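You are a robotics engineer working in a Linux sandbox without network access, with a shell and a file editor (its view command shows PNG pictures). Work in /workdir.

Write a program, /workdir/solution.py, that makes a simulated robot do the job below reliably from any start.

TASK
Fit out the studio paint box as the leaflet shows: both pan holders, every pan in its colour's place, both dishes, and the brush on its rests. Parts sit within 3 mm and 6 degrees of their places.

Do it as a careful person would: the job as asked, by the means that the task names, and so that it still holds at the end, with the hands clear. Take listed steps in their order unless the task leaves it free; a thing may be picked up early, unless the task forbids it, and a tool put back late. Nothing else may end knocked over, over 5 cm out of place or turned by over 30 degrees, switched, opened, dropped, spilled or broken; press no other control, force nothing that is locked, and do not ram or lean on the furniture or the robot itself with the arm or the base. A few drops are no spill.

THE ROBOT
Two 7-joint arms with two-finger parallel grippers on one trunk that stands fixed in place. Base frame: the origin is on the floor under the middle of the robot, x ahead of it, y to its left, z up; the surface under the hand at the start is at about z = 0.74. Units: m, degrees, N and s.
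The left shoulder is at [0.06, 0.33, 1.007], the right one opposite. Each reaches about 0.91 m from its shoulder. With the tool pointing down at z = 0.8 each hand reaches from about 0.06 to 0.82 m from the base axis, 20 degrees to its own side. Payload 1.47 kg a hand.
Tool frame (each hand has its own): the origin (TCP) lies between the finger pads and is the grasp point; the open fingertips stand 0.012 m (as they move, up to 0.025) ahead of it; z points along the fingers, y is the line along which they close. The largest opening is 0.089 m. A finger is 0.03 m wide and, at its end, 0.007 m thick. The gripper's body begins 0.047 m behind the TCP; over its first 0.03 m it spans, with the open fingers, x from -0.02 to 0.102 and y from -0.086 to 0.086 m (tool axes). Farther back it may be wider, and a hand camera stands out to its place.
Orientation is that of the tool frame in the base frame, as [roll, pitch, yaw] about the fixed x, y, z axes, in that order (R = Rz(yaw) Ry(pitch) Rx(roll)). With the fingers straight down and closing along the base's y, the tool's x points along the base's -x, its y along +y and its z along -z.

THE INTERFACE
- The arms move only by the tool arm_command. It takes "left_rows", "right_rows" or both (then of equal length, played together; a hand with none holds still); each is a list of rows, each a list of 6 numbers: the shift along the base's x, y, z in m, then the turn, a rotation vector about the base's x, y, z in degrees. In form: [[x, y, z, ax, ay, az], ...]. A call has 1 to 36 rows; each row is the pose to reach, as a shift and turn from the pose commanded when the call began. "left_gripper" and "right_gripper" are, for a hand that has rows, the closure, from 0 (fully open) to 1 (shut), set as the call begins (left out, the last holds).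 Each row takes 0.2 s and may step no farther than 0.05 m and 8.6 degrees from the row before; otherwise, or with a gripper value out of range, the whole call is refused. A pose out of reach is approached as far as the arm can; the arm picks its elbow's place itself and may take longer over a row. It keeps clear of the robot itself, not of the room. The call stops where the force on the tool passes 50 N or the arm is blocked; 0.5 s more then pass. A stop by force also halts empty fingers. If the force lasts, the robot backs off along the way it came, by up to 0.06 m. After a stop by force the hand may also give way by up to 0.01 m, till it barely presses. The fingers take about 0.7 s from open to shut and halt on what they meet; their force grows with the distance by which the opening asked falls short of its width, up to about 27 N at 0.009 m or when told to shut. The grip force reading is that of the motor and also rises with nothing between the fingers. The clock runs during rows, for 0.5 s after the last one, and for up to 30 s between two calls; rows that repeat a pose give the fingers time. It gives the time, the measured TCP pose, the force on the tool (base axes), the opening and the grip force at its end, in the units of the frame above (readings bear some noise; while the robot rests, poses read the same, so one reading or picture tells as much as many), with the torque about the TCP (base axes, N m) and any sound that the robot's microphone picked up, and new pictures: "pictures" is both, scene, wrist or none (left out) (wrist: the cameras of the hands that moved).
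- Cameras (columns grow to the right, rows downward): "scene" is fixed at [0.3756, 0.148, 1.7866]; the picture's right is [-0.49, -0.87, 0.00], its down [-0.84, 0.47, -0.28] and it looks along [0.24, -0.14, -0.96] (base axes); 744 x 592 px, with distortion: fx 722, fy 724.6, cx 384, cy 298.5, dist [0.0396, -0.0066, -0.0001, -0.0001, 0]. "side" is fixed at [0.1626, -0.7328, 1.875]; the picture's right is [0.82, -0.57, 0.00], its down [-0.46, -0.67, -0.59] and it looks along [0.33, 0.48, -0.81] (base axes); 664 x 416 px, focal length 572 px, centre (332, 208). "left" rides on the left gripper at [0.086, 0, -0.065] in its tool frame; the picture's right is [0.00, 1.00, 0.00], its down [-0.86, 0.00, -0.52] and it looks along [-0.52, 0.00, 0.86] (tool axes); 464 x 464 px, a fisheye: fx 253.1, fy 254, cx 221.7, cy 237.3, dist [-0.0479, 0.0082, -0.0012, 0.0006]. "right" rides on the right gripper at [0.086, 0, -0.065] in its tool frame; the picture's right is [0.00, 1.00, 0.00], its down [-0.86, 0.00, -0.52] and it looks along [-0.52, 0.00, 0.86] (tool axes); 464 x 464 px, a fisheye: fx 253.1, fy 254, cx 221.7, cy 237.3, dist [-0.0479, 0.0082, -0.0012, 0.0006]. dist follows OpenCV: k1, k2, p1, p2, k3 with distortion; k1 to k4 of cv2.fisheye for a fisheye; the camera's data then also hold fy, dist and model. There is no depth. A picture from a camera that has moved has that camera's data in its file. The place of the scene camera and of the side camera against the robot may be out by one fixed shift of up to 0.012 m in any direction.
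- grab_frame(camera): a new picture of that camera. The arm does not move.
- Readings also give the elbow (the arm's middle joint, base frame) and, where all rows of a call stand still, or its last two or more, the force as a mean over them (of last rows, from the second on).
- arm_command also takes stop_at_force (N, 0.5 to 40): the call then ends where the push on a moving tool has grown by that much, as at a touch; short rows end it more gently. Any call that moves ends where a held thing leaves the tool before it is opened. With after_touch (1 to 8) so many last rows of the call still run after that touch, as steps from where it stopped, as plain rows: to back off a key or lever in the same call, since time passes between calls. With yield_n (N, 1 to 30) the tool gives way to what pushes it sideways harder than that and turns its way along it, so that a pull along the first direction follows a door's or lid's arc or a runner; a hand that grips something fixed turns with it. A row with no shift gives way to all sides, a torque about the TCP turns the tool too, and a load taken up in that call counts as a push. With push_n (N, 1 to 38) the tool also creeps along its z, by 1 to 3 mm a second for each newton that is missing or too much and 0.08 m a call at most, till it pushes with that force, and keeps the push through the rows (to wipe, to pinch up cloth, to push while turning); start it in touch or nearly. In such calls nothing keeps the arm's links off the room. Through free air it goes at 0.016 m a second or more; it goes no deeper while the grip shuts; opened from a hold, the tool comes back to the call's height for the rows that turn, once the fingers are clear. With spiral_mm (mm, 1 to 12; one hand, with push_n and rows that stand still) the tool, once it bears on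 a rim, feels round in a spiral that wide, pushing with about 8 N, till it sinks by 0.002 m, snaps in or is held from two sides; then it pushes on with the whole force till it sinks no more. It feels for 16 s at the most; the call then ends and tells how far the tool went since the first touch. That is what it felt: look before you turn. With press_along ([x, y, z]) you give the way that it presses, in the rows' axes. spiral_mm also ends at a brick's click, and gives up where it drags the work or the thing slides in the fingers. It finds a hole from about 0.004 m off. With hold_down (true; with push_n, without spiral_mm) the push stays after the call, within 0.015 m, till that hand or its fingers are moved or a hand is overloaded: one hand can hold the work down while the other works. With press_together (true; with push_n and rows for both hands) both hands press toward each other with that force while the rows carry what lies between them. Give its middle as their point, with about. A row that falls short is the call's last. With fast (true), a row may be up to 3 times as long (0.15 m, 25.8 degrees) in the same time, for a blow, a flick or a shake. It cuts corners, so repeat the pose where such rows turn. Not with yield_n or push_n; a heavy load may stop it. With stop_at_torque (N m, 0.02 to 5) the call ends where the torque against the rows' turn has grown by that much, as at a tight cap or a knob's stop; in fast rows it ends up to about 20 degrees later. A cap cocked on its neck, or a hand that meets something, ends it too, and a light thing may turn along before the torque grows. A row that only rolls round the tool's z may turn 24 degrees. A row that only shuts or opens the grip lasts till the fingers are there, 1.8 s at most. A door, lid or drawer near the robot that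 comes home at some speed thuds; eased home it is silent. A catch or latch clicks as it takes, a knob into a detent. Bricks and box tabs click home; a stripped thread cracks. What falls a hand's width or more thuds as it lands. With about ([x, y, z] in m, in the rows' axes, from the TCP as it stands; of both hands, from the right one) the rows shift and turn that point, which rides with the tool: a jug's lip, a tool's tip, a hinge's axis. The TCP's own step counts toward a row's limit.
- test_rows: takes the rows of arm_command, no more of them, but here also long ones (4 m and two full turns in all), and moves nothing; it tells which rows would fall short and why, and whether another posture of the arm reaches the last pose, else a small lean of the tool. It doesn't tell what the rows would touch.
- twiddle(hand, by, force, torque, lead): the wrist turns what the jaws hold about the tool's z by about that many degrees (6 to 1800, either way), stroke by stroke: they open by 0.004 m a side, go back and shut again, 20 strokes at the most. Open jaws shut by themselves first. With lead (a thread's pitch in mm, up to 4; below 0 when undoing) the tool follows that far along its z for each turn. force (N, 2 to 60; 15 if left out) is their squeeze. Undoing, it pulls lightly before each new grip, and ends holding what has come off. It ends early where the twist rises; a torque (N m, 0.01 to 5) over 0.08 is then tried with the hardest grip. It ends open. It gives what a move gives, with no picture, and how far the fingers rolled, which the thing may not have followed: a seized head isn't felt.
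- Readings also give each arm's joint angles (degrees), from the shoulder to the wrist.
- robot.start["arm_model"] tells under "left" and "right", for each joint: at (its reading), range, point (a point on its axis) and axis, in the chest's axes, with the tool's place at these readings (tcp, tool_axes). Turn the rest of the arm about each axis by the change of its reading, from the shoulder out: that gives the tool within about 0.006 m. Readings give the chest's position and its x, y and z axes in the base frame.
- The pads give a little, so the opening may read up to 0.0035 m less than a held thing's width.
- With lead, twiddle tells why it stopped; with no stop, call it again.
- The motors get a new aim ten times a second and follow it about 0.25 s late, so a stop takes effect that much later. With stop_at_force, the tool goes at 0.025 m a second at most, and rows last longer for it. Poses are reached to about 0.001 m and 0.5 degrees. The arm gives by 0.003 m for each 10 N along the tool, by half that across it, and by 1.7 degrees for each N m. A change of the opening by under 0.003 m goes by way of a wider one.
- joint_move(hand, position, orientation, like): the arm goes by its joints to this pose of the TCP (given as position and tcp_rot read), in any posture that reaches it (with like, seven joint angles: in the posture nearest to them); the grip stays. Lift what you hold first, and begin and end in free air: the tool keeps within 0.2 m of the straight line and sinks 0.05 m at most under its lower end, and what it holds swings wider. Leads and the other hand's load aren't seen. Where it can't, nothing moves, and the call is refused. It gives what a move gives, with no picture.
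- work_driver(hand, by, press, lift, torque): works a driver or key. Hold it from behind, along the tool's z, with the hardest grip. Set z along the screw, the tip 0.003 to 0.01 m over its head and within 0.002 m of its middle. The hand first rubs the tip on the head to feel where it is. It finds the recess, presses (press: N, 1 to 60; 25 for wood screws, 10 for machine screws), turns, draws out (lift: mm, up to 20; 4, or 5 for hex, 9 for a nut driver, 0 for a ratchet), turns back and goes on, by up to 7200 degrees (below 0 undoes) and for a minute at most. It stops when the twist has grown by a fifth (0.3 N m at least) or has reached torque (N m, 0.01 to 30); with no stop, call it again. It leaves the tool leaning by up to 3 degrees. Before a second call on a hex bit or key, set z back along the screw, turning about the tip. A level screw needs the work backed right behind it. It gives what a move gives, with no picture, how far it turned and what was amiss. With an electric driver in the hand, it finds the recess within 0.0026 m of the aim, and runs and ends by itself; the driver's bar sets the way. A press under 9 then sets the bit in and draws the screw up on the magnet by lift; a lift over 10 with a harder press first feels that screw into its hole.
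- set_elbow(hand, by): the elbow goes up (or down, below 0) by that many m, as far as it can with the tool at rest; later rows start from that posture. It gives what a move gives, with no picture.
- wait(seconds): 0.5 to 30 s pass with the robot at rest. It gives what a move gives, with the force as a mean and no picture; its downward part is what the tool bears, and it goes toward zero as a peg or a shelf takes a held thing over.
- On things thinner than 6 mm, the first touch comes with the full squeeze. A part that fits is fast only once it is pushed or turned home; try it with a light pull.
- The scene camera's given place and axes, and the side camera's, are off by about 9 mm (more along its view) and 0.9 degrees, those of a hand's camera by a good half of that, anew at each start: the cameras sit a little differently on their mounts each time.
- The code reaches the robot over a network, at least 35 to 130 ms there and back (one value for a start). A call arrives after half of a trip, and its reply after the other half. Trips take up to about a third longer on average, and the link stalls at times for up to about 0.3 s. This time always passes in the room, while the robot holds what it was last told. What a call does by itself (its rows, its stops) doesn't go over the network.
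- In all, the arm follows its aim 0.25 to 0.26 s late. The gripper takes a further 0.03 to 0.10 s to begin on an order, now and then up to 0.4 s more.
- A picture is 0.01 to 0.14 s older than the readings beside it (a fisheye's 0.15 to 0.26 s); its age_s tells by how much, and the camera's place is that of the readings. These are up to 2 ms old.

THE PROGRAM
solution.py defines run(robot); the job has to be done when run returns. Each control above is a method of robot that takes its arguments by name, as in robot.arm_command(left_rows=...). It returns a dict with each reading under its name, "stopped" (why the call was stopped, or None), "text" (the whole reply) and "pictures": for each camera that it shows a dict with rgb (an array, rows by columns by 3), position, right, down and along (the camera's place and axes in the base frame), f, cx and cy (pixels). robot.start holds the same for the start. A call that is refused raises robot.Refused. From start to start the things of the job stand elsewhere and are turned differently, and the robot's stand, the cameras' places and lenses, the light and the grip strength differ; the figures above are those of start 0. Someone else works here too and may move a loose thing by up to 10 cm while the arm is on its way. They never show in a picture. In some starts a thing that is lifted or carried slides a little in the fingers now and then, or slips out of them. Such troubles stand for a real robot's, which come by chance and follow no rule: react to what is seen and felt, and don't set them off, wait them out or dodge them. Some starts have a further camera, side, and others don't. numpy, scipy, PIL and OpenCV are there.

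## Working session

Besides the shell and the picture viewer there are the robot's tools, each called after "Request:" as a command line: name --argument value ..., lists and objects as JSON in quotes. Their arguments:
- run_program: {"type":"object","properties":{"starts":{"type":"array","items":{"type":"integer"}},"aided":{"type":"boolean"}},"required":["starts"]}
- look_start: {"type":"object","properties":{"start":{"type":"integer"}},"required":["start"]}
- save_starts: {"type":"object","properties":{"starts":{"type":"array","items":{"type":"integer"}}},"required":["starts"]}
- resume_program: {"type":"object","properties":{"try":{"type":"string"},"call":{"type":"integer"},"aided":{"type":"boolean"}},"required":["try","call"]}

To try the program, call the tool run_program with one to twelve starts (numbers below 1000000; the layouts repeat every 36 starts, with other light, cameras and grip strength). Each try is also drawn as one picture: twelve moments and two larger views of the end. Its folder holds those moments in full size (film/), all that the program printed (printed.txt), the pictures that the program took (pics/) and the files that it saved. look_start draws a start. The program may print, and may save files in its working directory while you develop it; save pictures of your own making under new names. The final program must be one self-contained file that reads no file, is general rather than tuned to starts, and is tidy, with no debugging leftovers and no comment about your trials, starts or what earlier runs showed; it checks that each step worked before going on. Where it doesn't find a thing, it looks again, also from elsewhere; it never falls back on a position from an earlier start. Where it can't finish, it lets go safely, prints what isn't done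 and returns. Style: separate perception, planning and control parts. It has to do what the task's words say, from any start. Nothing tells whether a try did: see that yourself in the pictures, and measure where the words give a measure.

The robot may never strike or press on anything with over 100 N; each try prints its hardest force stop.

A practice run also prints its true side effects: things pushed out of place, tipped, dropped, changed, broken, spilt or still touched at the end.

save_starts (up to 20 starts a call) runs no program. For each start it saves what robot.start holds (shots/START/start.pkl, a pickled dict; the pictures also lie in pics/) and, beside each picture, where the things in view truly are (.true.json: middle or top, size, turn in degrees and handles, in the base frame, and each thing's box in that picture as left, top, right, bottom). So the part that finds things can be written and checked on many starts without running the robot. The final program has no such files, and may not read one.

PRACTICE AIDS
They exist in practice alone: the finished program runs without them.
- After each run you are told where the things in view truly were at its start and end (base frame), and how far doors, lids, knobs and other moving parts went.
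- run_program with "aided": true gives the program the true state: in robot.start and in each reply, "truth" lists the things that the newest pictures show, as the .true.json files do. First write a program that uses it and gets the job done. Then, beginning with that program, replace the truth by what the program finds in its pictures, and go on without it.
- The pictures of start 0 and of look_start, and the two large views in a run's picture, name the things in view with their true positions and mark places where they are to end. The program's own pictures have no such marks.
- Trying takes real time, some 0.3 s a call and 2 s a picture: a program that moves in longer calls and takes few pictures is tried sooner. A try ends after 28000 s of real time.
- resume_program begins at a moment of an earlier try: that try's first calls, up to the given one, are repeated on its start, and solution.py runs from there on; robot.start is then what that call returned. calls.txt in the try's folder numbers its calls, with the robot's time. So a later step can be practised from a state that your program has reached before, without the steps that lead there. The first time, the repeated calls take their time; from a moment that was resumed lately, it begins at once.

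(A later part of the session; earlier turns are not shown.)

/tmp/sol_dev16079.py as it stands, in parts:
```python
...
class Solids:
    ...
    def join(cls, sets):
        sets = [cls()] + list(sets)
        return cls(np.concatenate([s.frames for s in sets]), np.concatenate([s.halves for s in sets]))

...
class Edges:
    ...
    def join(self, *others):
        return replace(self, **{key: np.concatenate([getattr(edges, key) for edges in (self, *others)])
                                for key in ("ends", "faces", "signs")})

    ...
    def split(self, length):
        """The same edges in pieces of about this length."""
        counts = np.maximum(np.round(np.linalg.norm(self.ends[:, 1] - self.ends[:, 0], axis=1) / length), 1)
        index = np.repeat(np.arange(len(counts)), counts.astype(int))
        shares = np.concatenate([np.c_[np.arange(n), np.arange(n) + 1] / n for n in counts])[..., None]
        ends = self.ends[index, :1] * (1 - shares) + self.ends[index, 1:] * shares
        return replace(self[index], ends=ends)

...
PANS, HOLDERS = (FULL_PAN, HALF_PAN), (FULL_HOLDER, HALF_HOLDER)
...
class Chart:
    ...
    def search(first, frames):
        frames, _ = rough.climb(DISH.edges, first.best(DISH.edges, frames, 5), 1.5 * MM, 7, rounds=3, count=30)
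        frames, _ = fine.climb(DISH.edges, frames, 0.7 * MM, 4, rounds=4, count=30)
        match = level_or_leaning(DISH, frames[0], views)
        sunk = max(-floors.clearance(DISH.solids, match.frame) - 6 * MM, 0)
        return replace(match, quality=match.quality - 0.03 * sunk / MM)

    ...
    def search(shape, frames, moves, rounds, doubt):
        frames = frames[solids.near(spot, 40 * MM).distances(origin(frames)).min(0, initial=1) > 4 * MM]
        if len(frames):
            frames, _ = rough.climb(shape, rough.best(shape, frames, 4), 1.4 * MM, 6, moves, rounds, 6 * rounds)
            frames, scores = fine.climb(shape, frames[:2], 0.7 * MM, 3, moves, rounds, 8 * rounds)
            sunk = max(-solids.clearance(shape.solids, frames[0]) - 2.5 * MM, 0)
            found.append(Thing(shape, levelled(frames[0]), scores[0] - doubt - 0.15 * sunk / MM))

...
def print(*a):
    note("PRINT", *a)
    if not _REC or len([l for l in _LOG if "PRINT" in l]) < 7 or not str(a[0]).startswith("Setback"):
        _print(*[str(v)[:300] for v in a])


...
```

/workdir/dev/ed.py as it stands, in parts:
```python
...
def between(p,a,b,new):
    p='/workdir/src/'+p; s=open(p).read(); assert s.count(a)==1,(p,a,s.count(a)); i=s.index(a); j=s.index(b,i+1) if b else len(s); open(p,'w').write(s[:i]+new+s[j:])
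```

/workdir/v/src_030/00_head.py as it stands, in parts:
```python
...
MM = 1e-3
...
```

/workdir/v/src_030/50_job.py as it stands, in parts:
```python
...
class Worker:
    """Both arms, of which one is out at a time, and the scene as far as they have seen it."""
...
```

View /workdir/v/m.png

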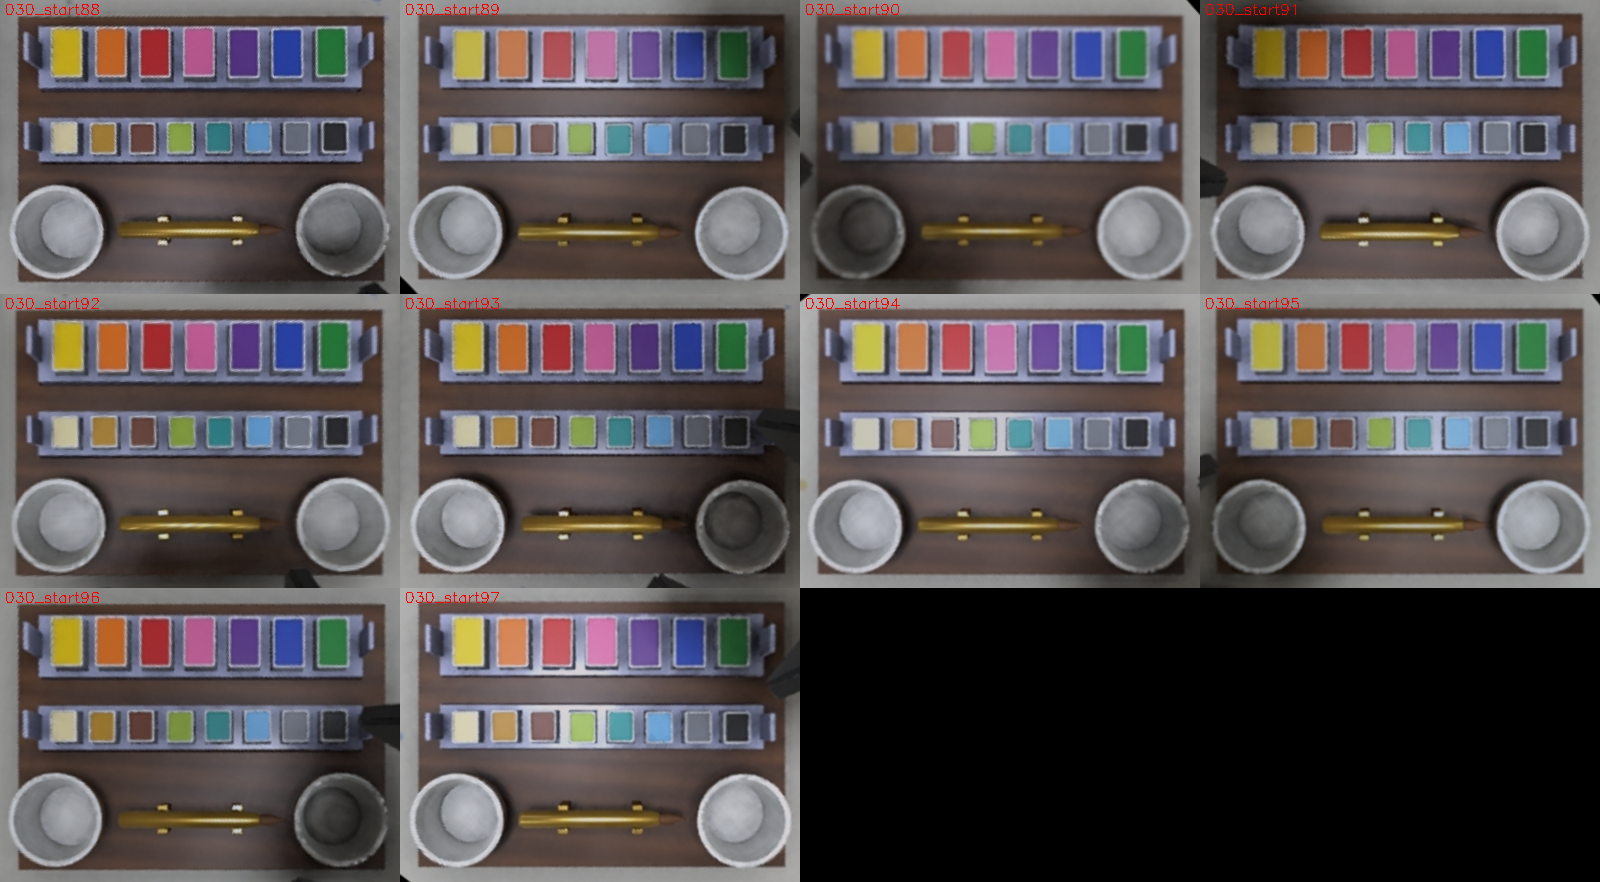

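```bash
cd /workdir; grep -v ' paint \| pockets \| held \| tint \| proud ' runs/030_start97/log.txt | grep -v '^   ' | cut -c1-170 | awk '/track (box|full pan holder|half pan holder)/{ split($0,a,"["); split(a[2],b," "); if (b[1]^2+b[2]^2<1.2) next } /track (full pan|half pan|dish|brush) \[/{next} /confirm .* True/{next} {print}' | head -90
```

```text
35 box box [-0.1 -0.1 0.0|0.0 0.0 -0.0] 0.98
35 scene 
38 again <full pan holder 678.0,262.1,762.4 y90 l0 q0.68> <full pan holder 677.9,262.2,762.6 y90 l0 q0.79>
38 carry left <full pan holder 677.9,262.2,762.6 y90 l0 q0.79> -> full pan holder w38/52 lean0 cost0.16 tip[0. 0. 0.]
44 insert [0.6 0.3 -2.2|0.1 0.1 -0.1]
45 scrub [0.4 0.2 -2.2|0.0 0.1 -0.0]
46 scrub [-0.9 0.3 -2.3|0.0 -0.1 -0.1]
47 scrub [-0.9 0.4 -2.2|-0.0 -0.2 0.1]
48 track box [-1.7 -0.1 0.0|0.0 0.0 -0.2] 0.90
50 insert [0.6 -0.0 -6.0|0.0 -0.1 -0.1]
51 scrub [0.2 0.5 -2.2|-0.0 -0.2 0.0]
52 scrub [-0.3 0.5 -2.1|0.1 -0.2 -0.1]
53 scrub [-0.6 0.7 -2.1|-0.0 -0.1 0.0]
61 again <full pan holder 309.8,-0.1,745.0 y98 l0 q0.79> <full pan holder 309.8,0.3,743.6 y98 l0 q0.74>
61 carry left <full pan holder 309.8,0.3,743.6 y98 l0 q0.74> -> full pan holder w38/52 lean0 cost0.16 tip[0. 0. 0.]
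65 track box [-2.2 -0.5 0.0|0.0 0.0 -0.2] 0.87
67 insert [1.2 0.2 -4.0|0.1 0.3 -0.1]
68 scrub [-0.3 0.1 -2.1|0.0 0.1 0.0]
69 scrub [-0.7 0.3 -2.2|0.1 0.1 -0.1]
70 scrub [-1.3 0.9 -2.2|0.0 -0.2 0.0]
71 track box [-1.1 0.2 0.0|0.0 0.0 -0.2] 0.92
73 insert [0.3 0.6 -4.8|-0.2 -0.0 0.1]
74 scrub [-0.3 0.1 -2.1|-0.0 0.2 -0.1]
75 scrub [-0.6 0.0 -2.3|0.3 -0.0 -0.0]
76 scrub [-0.4 1.4 -2.0|0.1 0.0 0.1]
84 again <full pan holder 309.9,-0.7,743.6 y98 l0 q0.74> <full pan holder 309.9,-0.9,743.2 y97 l0 q0.74>
84 carry left <full pan holder 309.9,-0.9,743.2 y97 l0 q0.74> -> full pan holder w38/52 lean0 cost0.16 tip[0. 0. 0.]
90 insert [1.2 0.1 -4.0|0.0 0.1 -0.1]
91 scrub [-0.4 -0.2 -1.2|0.0 0.1 -0.1]
99 again <half pan holder 740.2,262.5,762.3 y90 l0 q0.70> <half pan holder 739.8,262.2,762.6 y90 l0 q0.77>
99 carry left <half pan holder 739.8,262.2,762.6 y90 l0 q0.77> -> half pan holder w27/41 lean0 cost0.16 tip[-0.  0.  0.]
105 insert [0.9 -0.1 -4.4|0.1 0.1 -0.2]
106 scrub [-0.9 0.1 -1.6|-0.1 -0.1 -0.0]
130 box box [-0.2 0.3 0.0|0.0 0.0 0.2] 0.88
130 scene 
130 carry left <full pan 405.3,171.0,743.9 y32 l0 q0.87> -> full pan 1 w30/44 lean0 cost0.10 tip[ 0. -0.  0.]
137 insert [0.6 -1.0 -0.1|-0.1 0.2 -0.0]
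139 carry left <full pan 699.3,30.8,743.9 y124 l0 q0.99> -> full pan 2 w30/44 lean6 cost0.25 tip[-3.   0.   1.5]
145 insert [0.1 -0.3 -1.9|-0.0 -0.2 0.3]
146 scrub [-0.7 -0.0 -1.9|-0.0 0.2 0.1]
148 carry left <full pan 647.2,439.9,743.9 y31 l0 q0.98> -> full pan 3 w30/44 lean0 cost0.11 tip[-3. -0.  0.]
174 box box [1.2 -0.4 0.0|0.0 0.0 0.1] 0.82
174 scene 
174 carry left <full pan 543.8,205.4,752.9 y19 l0 q0.94> -> full pan 3 w30/44 lean0 cost0.11 tip[-3. -0.  0.]
181 insert [0.6 0.1 -0.2|0.0 -0.0 0.2]
183 carry left <full pan 452.7,184.2,743.9 y31 l0 q0.80> -> full pan 4 w30/44 lean0 cost0.11 tip[-3. -0.  0.]
189 insert [0.4 -0.2 -0.3|0.1 0.1 -0.1]
191 carry left <full pan 353.9,245.2,743.9 y-7 l0 q0.82> -> full pan 5 w30/44 lean0 cost0.24 tip[-3. -0.  0.]
197 insert [0.1 0.7 -0.5|0.0 0.1 -0.2]
199 carry left <full pan 599.6,472.4,743.9 y168 l0 q0.91> -> full pan 6 w30/44 lean0 cost0.11 tip[-3.  0.  0.]
205 insert [-0.3 0.3 -0.9|0.1 -0.2 -0.0]
207 carry left <full pan 571.4,337.2,752.9 y43 l0 q0.91> -> full pan 7 w30/44 lean0 cost0.11 tip[-3. -0.  0.]
213 insert [-0.5 -0.2 -0.8|-0.1 0.3 0.0]
215 carry right <half pan 549.3,-306.7,752.9 y25 l0 q1.02> -> half pan 1 w19/33 lean0 cost0.11 tip[-3. -0.  0.]
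222 insert [-0.0 0.2 -0.3|-0.1 0.0 0.1]
224 carry right <half pan 724.4,-62.4,743.9 y17 l0 q0.88> -> half pan 2 w19/33 lean6 cost0.45 tip[-3.  -0.   1.5]
230 insert [-0.4 -0.0 0.2|0.1 -0.2 -0.2]
232 carry right <half pan 427.4,-203.7,743.9 y174 l0 q0.71> -> half pan 3 w19/33 lean0 cost0.11 tip[-3.  0.  0.]
238 insert [0.5 0.1 0.1|-0.0 0.0 -0.1]
240 carry right <half pan 600.5,-364.4,752.9 y58 l0 q0.79> -> half pan 4 w19/33 lean0 cost0.11 tip[-3. -0.  0.]
246 insert [0.4 0.3 -0.3|-0.1 -0.0 -0.2]
248 carry right <half pan 660.5,-149.8,752.9 y41 l0 q0.86> -> half pan 5 w19/33 lean0 cost0.14 tip[-6. -0.  0.]
254 insert [0.5 -0.7 -1.8|0.0 0.3 -0.1]
256 carry left <half pan 721.9,92.9,743.9 y134 l0 q0.90> -> half pan 6 w19/33 lean0 cost0.41 tip[-3.  0.  0.]
263 insert [-0.1 0.1 -2.3|-0.1 -0.1 0.1]
264 scrub [-0.3 0.6 -1.2|-0.1 -0.3 -0.1]
270 again <half pan 712.8,-386.2,749.9 y23 l37 q0.54> <half pan 711.9,-386.1,749.4 y24 l32 q0.78>
270 carry right <half pan 711.9,-386.1,749.4 y24 l32 q0.78> -> aside[310.0 0.0 747.4|1.5 -22.5 -171.1] w16/30 lean15 cost0.51 tip[-0. -0.  0.]
281 again <half pan 310.2,0.3,747.2 y-172 l15 q0.78> <half pan 310.2,-0.3,743.9 y9 l0 q0.80>
281 carry left <half pan 310.2,-0.3,743.9 y9 l0 q0.80> -> half pan 7 w19/33 lean0 cost0.11 tip[-3. -0.  0.]
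288 insert [0.1 0.5 -0.9|-0.1 0.1 0.1]
293 again <half pan 510.3,-149.1,746.9 y10 l90 q0.80> <half pan 509.9,-149.1,746.9 y-170 l90 q0.71>
293 carry left <half pan 509.9,-149.1,746.9 y-170 l90 q0.71> -> aside[310.0 0.0 748.5|-44.7 -2.9 -166.9] w19/33 lean24 cost2.83 tip[ 0. -0.  0.]
304 again <half pan 309.6,-0.2,748.1 y-172 l30 q0.71> <half pan 305.7,-0.3,743.9 y8 l0 q0.93>
304 carry left <half pan 305.7,-0.3,743.9 y8 l0 q0.93> -> half pan 8 w19/33 lean0 cost0.55 tip[-3. -0.  0.]
310 insert [0.7 0.7 -0.0|-0.2 0.0 -0.2]
316 again <dish 672.4,-306.5,759.0 y-5 l0 q0.76> <dish 672.2,-306.8,759.3 y-7 l0 q0.79>
316 carry right <dish 672.2,-306.8,759.3 y-7 l0 q0.79> -> dish 1 w54/68 lean0 cost0.11 tip[-0. -0. -1.]
320 track box [0.8 0.8 0.0|0.0 0.0 0.2] 0.84
322 insert [0.2 0.1 0.9|0.0 0.0 -0.3]
327 again <dish 593.2,-161.6,758.4 y-5 l0 q0.69> <dish 593.1,-161.9,759.3 y-3 l0 q0.72>
327 carry right <dish 593.1,-161.9,759.3 y-3 l0 q0.72> -> dish 2 w54/68 lean0 cost0.11 tip[-0.  0. -1.]
333 insert [0.9 -0.4 0.1|-0.1 -0.2 0.2]
338 again <brush 732.0,-261.9,760.2 y-90 l0 q0.86> <brush 731.5,-261.2,759.3 y-90 l0 q0.86>
338 carry right <brush 731.5,-261.2,759.3 y-90 l0 q0.86> -> brush w10/24 lean0 cost0.15 tip[-0. -0. -4.]
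344 insert [-0.4 0.4 -0.4|-0.2 0.0 -0.1]
362 box box [0.3 -0.6 0.0|0.0 0.0 0.0] 0.70
```

```bash
cd /workdir; cat src/40_control.py; sed -n 1,62p src/50_job.py
```

```text
# ----------------------------------------------------------------------------------------------
# Control
# ----------------------------------------------------------------------------------------------

class Trouble(Exception):
    """A step did not go as planned."""


class Arm:
    """Turns paths into calls for one arm, and keeps its newest readings.

    Rows count from the commanded pose, `aim`, round which the readings scatter by a mm or so;
    so it is carried from call to call and only drawn toward them.
    """

    ROW_SHIFT = 45 * MM
    ROW_TURN = 7.7
    MOST_ROWS = 30
    TOUCH = 3.0
    PUSH = 2.0

    def __init__(self, robot, side):
        self.robot, self.side = robot, side
        self._read(robot.start)
        self.aim = self.tool
        self.reach = Reach(robot.start["arm_model"][side], np.array(robot.start["chest position"]))
        self.camera = Camera(robot.start["pictures"][side], self.tool)

    def _read(self, reply):
        self.tool = pose(reply[self.side + "_position"])
        self.tool[:3, :3] = Rotation.from_euler("xyz", reply[self.side + "_tcp_rot"], degrees=True).as_matrix()
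        self.opening = reply[self.side + "_gripper_width"]
        self.swivel = abs(reply[self.side + "_joint angles"][2])

    def _call(self, control, **arguments):
        try:
            reply = getattr(self.robot, control)(**arguments)
        except self.robot.Refused as refusal:
            raise Trouble(f"the {self.side} arm refused a move: {refusal}") from None
        self._read(reply)
        return reply

    def _command(self, tools, opening=None, **options):
        options[self.side + "_rows"] = np.hstack(step_between(self.aim, np.asarray(tools))).tolist()
        if opening is not None:
            options[self.side + "_gripper"] = closure_for(opening)
        return self._call("arm_command", **options)

    def _settle(self, aim, share):
        """Take this as the commanded pose, drawn toward the reading by a share of their difference."""
        shift, turn = step_between(aim, self.tool)
        share = share if np.linalg.norm(shift) < 10 * MM else 1.0
        self.aim = nudge(aim, share * shift, share * turn)

    def height_over(self, tool):
        return self.tool[2, 3] - tool[2, 3]

    def _spaced(self, path, step):
        """Poses along a path, one a row, slowing down toward its end."""
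        path = np.concatenate([[self.aim], path])
        shifts, turns = step_between(path[:-1], path[1:])
        rows = np.maximum(np.linalg.norm(shifts, axis=1) / step, np.linalg.norm(turns, axis=1) / self.ROW_TURN)
        along = np.r_[0, np.cumsum(rows + 1e-9)]
        ease = min(0.4, along[-1] / 3)
        marks = np.r_[np.linspace(0, along[-1] - ease, int(along[-1] - ease) + 2)[1:], along[-1]]
        leg = np.clip(np.searchsorted(along, marks) - 1, 0, len(rows) - 1)
        share = ((marks - along[leg]) / np.diff(along)[leg])[:, None]
        return nudge(path[leg], shifts[leg] * share, turns[leg] * share)

    def follow(self, path, opening=None, look=False, step=ROW_SHIFT):
        """Go along closely spaced poses to the last one; with `look`, rest there and take a picture."""
        tools = self._spaced(path, step)
        tools = np.concatenate([tools] + [tools[-1:]] * 2 * look)
        parts = np.array_split(tools, (len(tools) - 1) // self.MOST_ROWS + 1)
        for part in parts:
            reply = self._command(part, opening, pictures="wrist" if look and part is parts[-1] else "none")
            self._settle(part[-1], 1.0 if reply["stopped"] else 0.2 * (part is parts[-1]))
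            if reply["stopped"] or np.linalg.norm(origin(part[-1]) - origin(self.tool)) > 10 * MM:
                raise Trouble(f"the {self.side} hand stopped short ({reply['stopped'] or 'out of reach'})")
        return Picture(self.camera, reply["pictures"][self.side]["rgb"], self.tool, self.opening) if look else None

    def swing(self, tool):
        """Go by the joints to the elbow-up posture at this pose."""
        angles = Rotation.from_matrix(tool[:3, :3]).as_euler("xyz", degrees=True)
        self._call("joint_move", hand=self.side, position=origin(tool).tolist(), orientation=angles.tolist(),
                   like=self.reach.joints_like(tool))
        self._settle(tool, 0.5)

    def lower(self, tool, step=8 * MM):
        """Go down to a pose on a straight line, unless something is touched first; true if it was."""
        tools = self._spaced([tool], step)
        touched = bool(self._command(tools, stop_at_force=self.TOUCH)["stopped"])
        if touched:
            tool = min(tools, key=lambda row: abs(self.height_over(row)))
            tool = above(tool, self.height_over(tool))
        self._settle(tool, 0.35)
        return touched

    def feel_down(self, tool, clear, past):
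        """Go down until something is touched, gently from `clear` above a pose to `past` below it."""
        if not self.lower(above(tool, clear)):
            self.lower(above(tool, -past), step=2 * MM)

    def scrub(self, tool, width):
        """Bear down lightly and feel round a pose in a figure of eight, so that a held part finds its hollow."""
        phase = np.arange(1, 17)[:, None] / 16 * 2 * np.pi
        shifts = width * (np.sin(2 * phase) * [1, 0, 0] + np.sin(phase) * [0, 1, 0])
        tools = nudge(above(tool, self.aim[2, 3] - tool[2, 3]), shifts, 0.35 * np.sin(3 * phase) * UP)
        self._command(tools, push_n=self.PUSH, press_along=(-UP).tolist())
        self._settle(above(tool, self.height_over(tool)), 0.2)

    def set_opening(self, opening):
        if self._command([self.aim], opening)["stopped"]:
            self.aim = self.tool


# ----------------------------------------------------------------------------------------------
# The job: getting about, looking and handling
# ----------------------------------------------------------------------------------------------

class Worker:
    """Both arms, of which one is out at a time, and the scene as far as they have seen it."""

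    ROUGH_TABLE = 0.74
    OVERVIEW = [(x, y, slant) for x, slant, ys in ((0.41, 16, (0.5, 0.3, 0.1)), (0.6, 6, (0.1, 0.3, 0.5)),
                                                   (0.79, -6, (0.5, 0.3, 0.1))) for y in ys]
    WIDER_VIEW = [(x, y, slant) for x, slant, ys in ((0.33, 16, (0.6, 0.2, 0)), (0.51, 11, (0, 0.2, 0.4, 0.6)),
                                                     (0.7, 0, (0.6, 0.4, 0.2, 0)), (0.86, -10, (0.2, 0.4))) for y in ys]
    ALL_ROUND = ((0, 31), (70, 11), (105, -4), (0, -9), (-70, 11), (-105, -4))
    SCRUBS = np.array([1.0, 1.6, 2.3]) * MM
    MOST_SWIVEL = 65.0

    def __init__(self, robot):
        self.arms = {side: Arm(robot, side) for side in SIDES}
        self.scene, self.busy, self.load = None, None, None
        self.failed_picks = []

    def planner(self, without=None):
        reaches = {side: arm.reach for side, arm in self.arms.items()}
        if not self.scene:
            return Planner(reaches, ground(self.ROUGH_TABLE))
        return Planner(reaches, self.scene.floors(), self.scene.obstacles(without), self.failed_picks)

    # Getting about

    def _rest(self, arm):
        return tool_pose([0.33, 0.48 * arm.reach.outward, self.ROUGH_TABLE + 0.24], 180 + 20 * arm.reach.outward)

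    def _travel(self, arm, goal, opening=None, look=False, lift=0.0):
        """Take a hand to a pose by a free route, first straight up by `lift`."""
        load = padded_hand(min(arm.opening, opening or 1), max(arm.opening, opening or 0))
        if self.load:
            load = Solids.join([load, self.load.solids])
        path = self.planner().route(arm.side, above(arm.tool, lift), goal, load)
        if path is not None:
            return arm.follow(path, opening, look)
        if opening is None or opening > arm.opening:
            raise Trouble(f"the {arm.side} arm has no free route")
        arm.set_opening(opening)  # A narrower hand may get through.
        return self._travel(arm, goal, look=look, lift=lift)

    def _reach_out(self, arm, goal, opening):
        """Take an empty hand to a pose and give its picture from there; the other arm makes way."""
        if self.busy is not arm or arm.swivel > self.MOST_SWIVEL:
            self.park()
        self.busy = arm
        return self._travel(arm, goal, opening, look=True)

    def park(self):
        """Bring the arm that is out to its rest, in its usual posture."""
        arm, self.busy = self.busy, None
        if arm:
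            try:
                self._travel(arm, self._rest(arm))
            except Trouble:
                arm.follow([above(arm.tool, 2 * HOVER)])
                arm.swing(self._rest(arm))
```

```bash
cd /workdir/dev; cat t73.py; python - <<'EOF'
import glob,re
for f in sorted(glob.glob('/workdir/runs/0[23]*/log.txt')):
    cur=None; seq=[]
    def flush():
        if cur and 'holder' in cur and seq and (len(seq)>1): print(f.split('/')[-2],cur,' '.join(seq))
    for l in open(f):
        w=l.split()
        if len(w)<2: continue
        if w[1]=='carry':
            flush(); cur=l.split('->')[1].split(' w')[0].strip()[:16]+' z'+l.split('<')[1].split(',')[2].split()[0]; seq=[]
        elif w[1] in('insert','scrub'):
            z=-float(re.search(r'\[(\S+) (\S+) (\S+)\|',l).group(3)); seq.append(('|' if w[1]=='insert' else '')+'%.1f'%z)
    flush()
EOF
```

```text
# holder insertions: rise of the TCP between grip and end against the true rise (table -> slot 14, strips -> slot -5)
from bench import *
import re
for d in sorted(sum([glob.glob('/workdir/runs/'+p) for p in sys.argv[1:]],[])):
    if not os.path.exists(d+'/rec.pkl'): continue
    L=open(d+'/log.txt').read().split('\n'); R=records(d); cur=None; out=[]
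    for l in L:
        if ' carry ' in l:
            cur=dict(side=l.split()[2],what=re.search(r'<([a-z ]+) ',l).group(1),h=[],src=float(re.search(r'<[a-z ]+ [-\d.]+,[-\d.]+,([\d.]+)',l).group(1))); out.append(cur)
        elif cur and (m:=re.match(r'(\d+) held',l)): cur['grip']=int(m.group(1))
        elif cur and (m:=re.match(r'(\d+) (insert|scrub) \[(\S+) (\S+) (\S+)\|',l)): cur['h'].append((int(m.group(1)),-float(m.group(5))))
    for c in out:
        if 'holder' in c['what'] and c['h']:
            s=c['side']; z=lambda n:R[n][2][s+'_position'][2]*1000; nominal=14 if c['src']<750 else -5; g=z(c['grip']); bottom=740 if c['src']<750 else 759
            def mom(n):
                r=R[n][2]; ax=tool(r,s)[:3,1]; return '%+.2f/%.1f'%(np.dot(r[s+'_moment'],ax),r[s+'_ft_force'][2])
            w=R[c['grip']][2][s+'_gripper_width']
            print(d[14:].replace('_start','_'),s[0]+c['what'][0],'tip %.1f'%(g-S.tip_reach(w)*1000-bottom),'| '.join('%.1f (%.1f) %s'%(z(n)-g-nominal,h,mom(n)) for n,h in c['h'][-4:] if len(c['h'])>2 or n==c['h'][-1][0]))
020_start13 full pan holder z761.3 |4.2 0.5
020_start14 full pan holder z762.4 |3.9 3.2 1.5
020_start14 half pan holder z761.1 |4.9 0.9
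020_start16 full pan holder z760.8 |3.5 1.2
020_start16 half pan holder z760.7 |4.1 0.9
020_start19 half pan holder z761.9 |2.0 1.9 2.0 2.0 |1.9 1.8
020_start21 full pan holder z762.3 |4.6 2.0 2.0 2.1 |1.9 2.2 2.0 2.0
020_start21 full pan holder z742.9 |3.7 1.4
020_start26 full pan holder z761.0 |4.2 2.5 2.5 2.5 |2.8 2.6 2.6 2.6
020_start26 full pan holder z742.7 |4.3 2.2 2.2 2.2 |4.5 2.2 2.1 2.1
020_start26 full pan holder z743.0 |4.8 3.8 1.9
020_start26 half pan holder z743.3 |4.8 2.0 2.0 2.0 |2.0 1.9
020_start5 full pan holder z752.5 |4.8 1.3
020_start5 half pan holder z743.4 |4.4 1.6
020_start8 full pan holder z762.0 |3.9 0.8
020_start8 half pan holder z761.8 |4.2 3.1 1.4
020_start9 full pan holder z762.6 |3.9 1.1
020_start9 half pan holder z762.6 |4.1 0.1
021_start1 half pan holder z762.4 |3.6 2.6 0.6
021_start11 full pan holder z742.9 |4.0 0.9
021_start17 full pan holder z762.3 |4.4 1.9
021_start17 half pan holder z762.6 |4.1 1.1
021_start19 full pan holder z762.2 |4.4 1.2
021_start23 full pan holder z761.4 |4.7 1.6
021_start23 half pan holder z743.3 |4.8 2.0 2.0 1.8
021_start28 full pan holder z762.5 |3.4 0.7
021_start28 half pan holder z743.7 |3.7 0.6
021_start3 full pan holder z762.5 |4.4 0.8
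021_start31 full pan holder z762.2 |2.4 0.6
021_start31 half pan holder z762.4 |4.0 1.0
021_start7 full pan holder z761.2 |3.6 0.9
021_start7 half pan holder z743.2 |4.0 0.7
021_start9 full pan holder z762.0 |2.7 1.7
021_start9 half pan holder z762.6 |4.1 0.0
022_start41 full pan holder z762.8 |5.1 1.7
022_start41 half pan holder z762.5 |5.0 1.1
022_start42 full pan holder z762.4 |4.2 1.3
022_start43 full pan holder z762.3 |4.3 1.3
022_start43 half pan holder z743.3 |3.7 0.2
022_start44 full pan holder z762.7 |4.7 1.3
022_start44 half pan holder z762.6 |4.2 0.4
022_start45 full pan holder z762.5 |3.4 0.7
022_start45 half pan holder z762.2 |3.6 1.6
022_start46 full pan holder z762.0 |4.3 1.9 1.9 1.9
022_start46 half pan holder z762.7 |3.9 1.1
022_start47 half pan holder z743.1 |4.0 -0.1
022_start48 full pan holder z762.7 |4.3 0.7
022_start48 half pan holder z763.2 |5.1 4.8 1.7
022_start49 full pan holder z759.6 |2.1 0.6
022_start49 half pan holder z744.1 |4.8 0.5
022_start50 full pan holder z762.2 |2.4 1.0
022_start50 half pan holder z743.6 |4.5 0.6
023_start51 full pan holder z762.2 |3.8 1.9
023_start51 half pan holder z762.2 |3.5 0.5
023_start52 half pan holder z743.7 |4.5 0.7
023_start53 full pan holder z762.5 |4.8 1.4
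023_start53 half pan holder z762.3 |4.3 1.3
023_start54 full pan holder z762.8 |4.8 1.7
023_start54 half pan holder z743.8 |4.6 0.8
023_start55 full pan holder z762.4 |4.2 0.4
023_start55 half pan holder z762.6 |4.5 0.6
023_start56 half pan holder z762.4 |4.2 0.8
023_start57 full pan holder z761.0 |4.0 1.4
023_start58 full pan holder z762.4 |4.0 0.8
023_start59 full pan holder z762.8 |4.3 1.6
023_start59 half pan holder z762.8 |4.6 0.6
023_start60 full pan holder z762.3 |4.6 1.5
023_start60 half pan holder z762.7 |5.3 1.4
025_start103 full pan holder z762.7 |4.3 0.9
025_start104 half pan holder z762.4 |4.6 0.8
025_start105 full pan holder z762.4 |4.1 1.1
025_start105 half pan holder z762.5 |6.1 3.3 3.0 2.8 |7.0 3.4 2.9 2.8
025_start105 half pan holder z761.1 |4.1 1.0
025_start107 half pan holder z762.3 |4.2 0.9
025_start63 full pan holder z762.7 |4.6 1.2
025_start64 full pan holder z762.1 |4.0 0.7
025_start64 half pan holder z762.7 |2.7 1.6
025_start76 full pan holder z762.8 |4.1 0.9
025_start76 half pan holder z743.6 |4.2 0.5
025_start77 full pan holder z761.9 |4.3 1.8
029_start78 full pan holder z762.7 |4.1 2.0 2.1 2.0 |2.8 1.6
029_start79 full pan holder z762.1 |4.6 2.7 1.1
029_start80 half pan holder z762.6 |4.7 0.7
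029_start81 full pan holder z761.9 |4.2 1.4
029_start81 half pan holder z762.3 |2.5 0.6
029_start82 full pan holder z762.6 |4.7 4.4 1.0
029_start83 full pan holder z743.1 |4.2 2.7 1.1
029_start83 half pan holder z743.3 |3.6 1.0
029_start84 full pan holder z761.9 |3.9 0.4
029_start85 full pan holder z762.7 |4.8 1.1
029_start85 half pan holder z744.4 |3.5 1.6
029_start86 full pan holder z762.5 |4.9 3.6 1.2
029_start86 half pan holder z743.0 |4.8 4.8 3.5 3.6 |3.9 3.6 3.7 4.0
029_start86 half pan holder z742.9 |2.5 2.4 2.5 2.1 |5.3 2.2 1.9 2.0
029_start86 half pan holder z743.0 |4.7 3.1 3.0 2.5 |2.6 2.3 2.3 2.4
029_start86 half pan holder z743.0 |5.1 4.6 2.9 2.4 |4.8 3.0 2.1 2.1
029_start86 half pan holder z742.4 |3.8 3.5 3.6 3.3 |4.0 3.6 2.9 3.2
029_start86 half pan holder z742.9 |4.5 3.7 3.6 3.5 |3.8 3.8 3.7 3.3
029_start86 half pan holder z742.9 |3.7 3.8 3.4 3.5 |3.4 3.3 2.9 3.4
029_start86 half pan holder z743.0 |4.1 4.8 3.9 4.1 |4.8 3.6 3.6 3.7
029_start87 full pan holder z762.2 |4.0 1.3
029_start87 half pan holder z762.2 |4.1 0.0
030_start88 full pan holder z743.5 |4.0 1.4
030_start88 half pan holder z743.5 |4.1 1.4
030_start89 full pan holder z761.6 |3.6 1.2
030_start90 full pan holder z763.0 |4.5 1.4
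030_start90 half pan holder z743.9 |4.8 0.8
030_start92 full pan holder z762.2 |3.3 0.4
030_start93 full pan holder z762.4 |4.1 1.7
030_start93 half pan holder z762.7 |4.9 1.7
030_start94 full pan holder z762.5 |4.9 1.6
030_start94 half pan holder z762.6 |3.0 1.5
030_start95 half pan holder z762.1 |4.2 0.8
030_start96 half pan holder z762.0 |3.7 0.7
030_start97 full pan holder z762.6 |2.2 2.2 2.3 2.2 |6.0 2.2 2.1 2.1
030_start97 full pan holder z743.6 |4.0 2.1 2.2 2.2 |4.8 2.1 2.3 2.0
030_start97 full pan holder z743.2 |4.0 1.2
030_start97 half pan holder z762.6 |4.4 1.6
```

```bash
cd /workdir/dev; python - <<'EOF'
import glob,re,collections
n=collections.Counter(); tot=collections.Counter()
for f in sorted(glob.glob('/workdir/runs/0*/log.txt')):
    cur=None; L=open(f).read().split('\n')
    for i,l in enumerate(L):
        w=l.split()
        if len(w)<2: continue
        if w[1]=='carry':
            m=re.search(r'<([a-z ]+) ',l)
            if not m: continue
            cur=m.group(1); tot[cur]+=1
        elif w[1]=='PRINT' and cur and ('left the tool' in l or 'do not hold' in l):
            kind='slip' if 'left the tool' in l else 'nohold'; n[cur,kind]+=1
            if cur in('dish','brush'):
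                nxt=[x for x in L[i:] if ' again <'+cur in x][:1]
                print(f.split('/')[-2],cur,kind,nxt and nxt[0][:140])
print(tot); print(n)
EOF
```

```text
020_start13 dish nohold 369 again <dish 632.6,30.2,758.7 y-3 l30 q0.73> <dish 632.9,30.4,758.4 y12 l29 q0.75>
020_start8 brush nohold 533 again <brush 639.9,-28.7,750.4 y-124 l8 q0.86> <brush 640.5,-28.1,751.2 y-124 l8 q0.85>
020_start8 brush slip 563 again <brush 638.1,-29.8,749.8 y-135 l8 q0.86> <brush 639.1,-28.9,750.5 y-135 l8 q0.86>
022_start41 brush slip 277 again <brush 658.4,-157.3,753.7 y-68 l0 q0.88> <brush 657.7,-156.2,754.6 y-68 l0 q0.87>
Counter({'half pan': 1121, 'full pan': 1081, 'dish': 260, 'half pan holder': 175, 'full pan holder': 155, 'brush': 120})
Counter({('full pan', 'slip'): 18, ('full pan', 'nohold'): 14, ('half pan', 'nohold'): 12, ('half pan', 'slip'): 12, ('full pan holder', 'slip'): 6, ('half pan holder', 'slip'): 5, ('half pan holder', 'nohold'): 2, ('brush', 'slip'): 2, ('full pan holder', 'nohold'): 1, ('dish', 'nohold'): 1, ('brush', 'nohold'): 1})
```

```bash
cd /workdir/dev; python - <<'EOF'
from ed import *
between('50_job.py','''    A small part that has slid in the fingers stands higher''','''

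# ------''','''    A part that has slid in the fingers stands higher, but still drops into its hollow or stays there.
    A holder with one end on the rim stands about as high, so it has to stay that low through all scrubs.
    """
    if heights[-1] <= 1.9 * MM:
        return True
    if shape in HOLDERS:
        return len(heights) > len(Worker.SCRUBS) and max(heights[1:]) < 2.7 * MM
    return len(heights) > 1 and (heights[-1] < 2.9 * MM or heights[0] - heights[-1] > 3 * MM)
''')
EOF
sed -n '/^def has_sunk_home/,/^class Stuck/p' ../src/50_job.py; cd ..; cat src/00_head.py src/10_hand.py src/20_camera.py
```

```text
def has_sunk_home(shape, heights):
    """Judge by the hand's heights over home, at the first touch and after each scrub.

    A part that has slid in the fingers stands higher, but still drops into its hollow or stays there.
    A holder with one end on the rim stands about as high, so it has to stay that low through all scrubs.
    """
    if heights[-1] <= 1.9 * MM:
        return True
    if shape in HOLDERS:
        return len(heights) > len(Worker.SCRUBS) and max(heights[1:]) < 2.7 * MM
    return len(heights) > 1 and (heights[-1] < 2.9 * MM or heights[0] - heights[-1] > 3 * MM)


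# ----------------------------------------------------------------------------------------------
# The job: deciding what to do next
# ----------------------------------------------------------------------------------------------

class Stuck(Trouble):
"""Fit out the studio paint box as its leaflet shows.

The file has five parts: the known shapes, perception (pictures to poses), planning (poses to
grasps and paths), control (paths to robot calls) and the job itself. Lengths are in metres and
angles in degrees; a pose is a 4 x 4 matrix, or a stack of them.
"""
import functools
import itertools
from collections import Counter
from collections.abc import Sequence
from contextlib import suppress
from dataclasses import dataclass, field, replace

import cv2
import numpy as np
from scipy.optimize import linear_sum_assignment
from scipy.spatial.transform import Rotation

MM = 1e-3
UP = np.array([0.0, 0.0, 1.0])
SIDES = ("left", "right")
HOVER = 43 * MM


# ----------------------------------------------------------------------------------------------
# Geometry
# ----------------------------------------------------------------------------------------------

def unit(v):
    v = np.asarray(v, float)
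    return v / (np.linalg.norm(v, axis=-1, keepdims=True) + 1e-12)


def dot(a, b):
    return np.sum(a * b, axis=-1)


def wrap(angle, period=360.0):
    return (angle + period / 2) % period - period / 2


def pose(position=(0, 0, 0), turn=(0, 0, 0)):
    """The pose with this position and this rotation vector; both may be stacked."""
    position, turn = np.broadcast_arrays(np.asarray(position, float), np.asarray(turn, float))
    out = np.zeros(position.shape[:-1] + (4, 4))
    matrices = Rotation.from_rotvec(np.radians(turn).reshape(-1, 3)).as_matrix()
    out[..., :3, :3] = matrices.reshape(turn.shape + (3,))
    out[..., :3, 3] = position
    out[..., 3, 3] = 1
    return out


def spin(axis, angle):
    """A turn about the x, y or z axis (0, 1, 2)."""
    return pose(turn=np.multiply.outer(angle, np.eye(3)[axis]))


def level(x, y, z, yaw=0.0):
    return pose(np.stack(np.broadcast_arrays(x, y, z), -1), np.multiply.outer(yaw, UP))


def inverse(frame):
    return np.linalg.inv(frame)


def origin(frame):
    return frame[..., :3, 3]


def turn_of(frame):
    """The rotation vector of a pose."""
    vectors = Rotation.from_matrix(frame[..., :3, :3].reshape(-1, 3, 3)).as_rotvec()
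    return np.degrees(vectors).reshape(frame.shape[:-2] + (3,))


def yaw_of(frame):
    return np.degrees(np.arctan2(frame[..., 1, 0], frame[..., 0, 0]))


def lean_of(frame):
    """How far a pose's z axis is from upright."""
    return np.degrees(np.arccos(np.clip(frame[..., 2, 2], -1, 1)))


def rotate(frame, vectors):
    return vectors @ np.swapaxes(frame[..., :3, :3], -1, -2)


def transform(frame, points):
    return rotate(frame, points) + frame[..., None, :3, 3]


def nudge(frame, shift=(0, 0, 0), turn=(0, 0, 0)):
    """A pose shifted, and turned about its own origin, along the base's axes."""
    out = pose(turn=turn) @ frame
    position = origin(frame) + np.asarray(shift, float)
    out = np.broadcast_to(out, np.broadcast_shapes(out.shape, position.shape[:-1] + (4, 4))).copy()
    out[..., :3, 3] = position
    return out


def above(frame, height=HOVER):
    return nudge(frame, np.multiply.outer(height, UP))


def step_between(a, b):
    """The shift and the turn that nudge the pose a to b."""
    return origin(b) - origin(a), turn_of(b @ inverse(a))


def turn_between(a, b):
    """The shortest rotation vector that takes the unit vector a to b."""
    axis = np.cross(a, b)
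    return unit(axis) * np.degrees(np.arctan2(np.linalg.norm(axis, axis=-1), dot(a, b)))[..., None]


def grid(*values):
    """One flat array per argument, together running through every combination."""
    return [g.ravel() for g in np.meshgrid(*values, indexing="ij")]


CORNERS = np.array(list(itertools.product((-1.0, 1.0), repeat=3)))


class Solids:
    """A set of oriented blocks, for tests of clearance and of sight."""

    def __init__(self, frames=(), halves=()):
        self.frames = np.asarray(frames, float).reshape(-1, 4, 4)
        self.halves = np.asarray(halves, float).reshape(-1, 3)

    @classmethod
    def spanning(cls, *spans):
        """Blocks along the axes, each given as x0, x1, y0, y1, z0, z1 in mm."""
        spans = np.array(spans, float).reshape(-1, 3, 2) * MM
        return cls(pose(spans.mean(2)), np.ptp(spans, axis=2) / 2)

    @classmethod
    def join(cls, sets):
        sets = [cls()] + list(sets)
        return cls(np.concatenate([s.frames for s in sets]), np.concatenate([s.halves for s in sets]))

    def __len__(self):
        return len(self.halves)

    def __getitem__(self, index):
        return Solids(self.frames[index], self.halves[index])

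    def at(self, frame):
        return Solids(frame @ self.frames, self.halves)

    def grown(self, margin):
        return Solids(self.frames, np.maximum(self.halves + margin, 1e-5))

    def corners(self):
        return transform(self.frames, CORNERS * self.halves[:, None])

    def _local(self, points):
        return (points[..., None, :, :] - origin(self.frames)[:, None]) @ self.frames[:, :3, :3]

    def distances(self, points):
        """From each block (rows) to each point (columns)."""
        outside = np.abs(self._local(np.reshape(points, (-1, 3)))) - self.halves[:, None]
        return np.linalg.norm(np.maximum(outside, 0), axis=-1)

    def near(self, points, radius):
        return self[self.distances(points).min(1, initial=np.inf) < radius]

    def _entries(self, starts, ends):
        """For each line, the share of its length at which it first enters a block."""
        start = self._local(starts)
        span = self._local(ends) - start + 1e-12
        a, b = (-self.halves[:, None] - start) / span, (self.halves[:, None] - start) / span
        enter, leave = np.minimum(a, b).max(-1), np.maximum(a, b).min(-1)
        return np.where((enter < leave) & (leave > 0), enter, np.inf).min(0, initial=np.inf)

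    def hide(self, eye, points):
        """Which points lie behind or inside a block, seen from the eye."""
        return self._entries(eye[None], points) < 1

    def top(self, points):
        """The height of the highest block over or under each point."""
        ground = np.reshape(points, (-1, 3)) * [1, 1, 0]
        return 2 - self._entries(ground + 2 * UP, ground + UP)

    def clearance(self, movers, frames, limit=20 * MM):
        """The least gap to the blocks `movers` at each of these poses (below 0: overlap)."""
        placed = (frames.reshape(-1, 1, 4, 4) @ movers.frames).reshape(-1, 4, 4)
        halves = np.tile(movers.halves, (len(placed) // len(movers), 1))
        close = self.distances(origin(placed)) < np.linalg.norm(halves, axis=1) + limit
        i, j = np.nonzero(close)
        gaps = np.full(len(placed), limit)
        np.minimum.at(gaps, j, block_gaps(self.frames[i], self.halves[i], placed[j], halves[j]))
        return gaps.reshape(frames.shape[:-2] + (len(movers),)).min(-1)


def block_gaps(frames_a, halves_a, frames_b, halves_b):
    """The widest gap along any separating axis, for pairs of blocks."""
    to_a = np.swapaxes(frames_a[:, :3, :3], 1, 2)
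    turn = to_a @ frames_b[:, :3, :3]
    shift = (to_a @ (origin(frames_b) - origin(frames_a))[..., None])[..., 0]
    own, other = np.broadcast_to(np.eye(3), turn.shape), np.swapaxes(turn, 1, 2)
    crossed = np.cross(own[:, :, None], other[:, None]).reshape(-1, 9, 3)
    axes = np.concatenate([own, other, crossed], 1)
    length = np.linalg.norm(axes, axis=2)
    gaps = (np.abs(dot(axes, shift[:, None])) - dot(np.abs(axes), halves_a[:, None])
            - dot(np.abs(axes @ turn), halves_b[:, None]))
    return np.where(length > 0.05, gaps / np.maximum(length, 0.05), -np.inf).max(1, initial=-np.inf)


# ----------------------------------------------------------------------------------------------
# Known shapes: the hand
# ----------------------------------------------------------------------------------------------

OPENINGS = np.array([0, 17.9, 30.5, 44.5, 62, 89]) * MM
CLOSURES = np.array([1, 0.8, 0.65, 0.5, 0.3, 0])
TIP_REACHES = np.array([24.4, 25.5, 25.0, 23.6, 20.6, 12.5]) * MM
PAD_HALF_WIDTH = 15 * MM

HAND_BODY = Solids.spanning((-25, 25, -55, 55, -90, -47), (-38, 38, -55, 55, -140, -90),
                            (-58, -32, -17, 17, -125, -78), (-48, 48, -48, 48, -270, -140))
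HAND_CAMERA = Solids.spanning((72, 110, -17, 17, -100, -61), (20, 80, -25, 25, -105, -68))


def closure_for(opening):
    return float(np.interp(opening, OPENINGS, CLOSURES))


def tip_reach(opening):
    """How far the fingertips stand ahead of the TCP."""
    return np.interp(opening, OPENINGS, TIP_REACHES)


def finger_solids(opening, widest=None):
    """Both fingers in the tool frame; with `widest`, the room they sweep in opening to that."""
    widest = opening if widest is None else widest
    inner, outer = opening / MM / 2, widest / MM / 2
    tip = max(tip_reach(opening), tip_reach(widest)) / MM
    finger = [(-15, 15, inner, outer + 7, tip - 40, tip), (-8, 8, inner, outer + 13.5, tip - 40, tip - 7),
              (-13, 13, inner, outer + 30, tip - 53, tip - 38),
              (-13, 13, inner, min(outer + 52, 86), tip - 75, tip - 50)]
    return Solids.spanning(*finger, *[(x0, x1, -y1, -y0, z0, z1) for x0, x1, y0, y1, z0, z1 in finger])


# ----------------------------------------------------------------------------------------------
# Perception: the hand cameras
# ----------------------------------------------------------------------------------------------

class Camera:
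    """A fisheye camera on a hand: its lens, its mount in the tool frame and its colour cast."""

    FIELD = 58.0

    def __init__(self, data, tool):
        self.focal = np.array([data["f"], data["fy"]], np.float32)
        self.centre = np.array([data["cx"], data["cy"]], np.float32)
        self.bend = np.array(data["dist"], np.float32)
        self.shape = data["rgb"].shape[:2]
        frame = pose(data["position"])
        frame[:3, :3] = Rotation.from_matrix(np.c_[data["right"], data["down"], data["along"]]).as_matrix()
        self.mount = inverse(tool) @ frame
        self.balance = np.ones(3, np.float32)
        self._masks = {}

    def _stretch(self, angle):
        square = angle * angle
        k = self.bend
        return 1 + square * (k[0] + square * (k[1] + square * (k[2] + square * k[3])))

    def pixels(self, local):
        """Where points given in the camera's own frame appear."""
        radius = np.hypot(local[..., 0], local[..., 1]) + 1e-9
        angle = np.minimum(np.arctan2(radius, local[..., 2]), 1.5)
        return local[..., :2] * (angle * self._stretch(angle) / radius)[..., None] * self.focal + self.centre

    def rays(self, pixels):
        offset = (pixels - self.centre) / self.focal
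        radius = np.linalg.norm(offset, axis=-1, keepdims=True) + 1e-9
        angle = radius
        for _ in range(6):
            angle = radius / self._stretch(angle)
        return np.concatenate([offset / radius * np.sin(angle), np.cos(angle)], -1)

    def mask(self, opening):
        """1 where the picture shows the room, 0 at its rim and where the hand is in the way."""
        key = round(opening / MM)
        if key not in self._masks:
            rows, columns = self.shape
            rays = self.rays(np.stack(np.meshgrid(np.arange(0, columns, 2), np.arange(0, rows, 2)), -1) + 0.5)
            hand = Solids.join([finger_solids(opening).grown(0.8 * MM), HAND_BODY])
            hidden = hand.hide(origin(self.mount), transform(self.mount, rays.reshape(-1, 3)))
            free = ~hidden.reshape(rays.shape[:2]) & (rays[..., 2] > np.cos(np.radians(self.FIELD)))
            free = cv2.resize(free.astype(np.uint8), (columns, rows), interpolation=cv2.INTER_NEAREST)
            free = cv2.erode(free, np.ones((5, 5), np.uint8), borderValue=0)
            self._masks[key] = free.astype(np.float32)
        return self._masks[key]


def sample(image, pixels):
    """The image's values at these places, 0 outside it."""
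    flat = np.ascontiguousarray(pixels, np.float32).reshape(-1, 2)
    padded = np.zeros((len(flat) // 1024 + 1, 1024, 2), np.float32)
    padded.reshape(-1, 2)[:len(flat)] = flat
    values = cv2.remap(image, padded, None, cv2.INTER_LINEAR)
    return values.reshape((-1,) + image.shape[2:])[:len(flat)].reshape(pixels.shape[:-1] + image.shape[2:])


class Picture:
    """One picture of a hand camera, with the tool pose at which it was taken."""

    def __init__(self, camera, rgb, tool, opening):
        self.camera, self.rgb, self.tool, self.opening = camera, rgb, tool, opening

    @property
    def frame(self):
        return self.tool @ self.camera.mount

    @property
    def eye(self):
        return origin(self.frame)

    @property
    def image(self):
        return self.rgb * self.camera.balance

    def project(self, points):
        frame = self.frame.astype(points.dtype)
        return self.camera.pixels((points - origin(frame)) @ frame[:3, :3])

    def shows(self, pixels):
        return sample(self.camera.mask(self.opening), pixels) > 0.99
```

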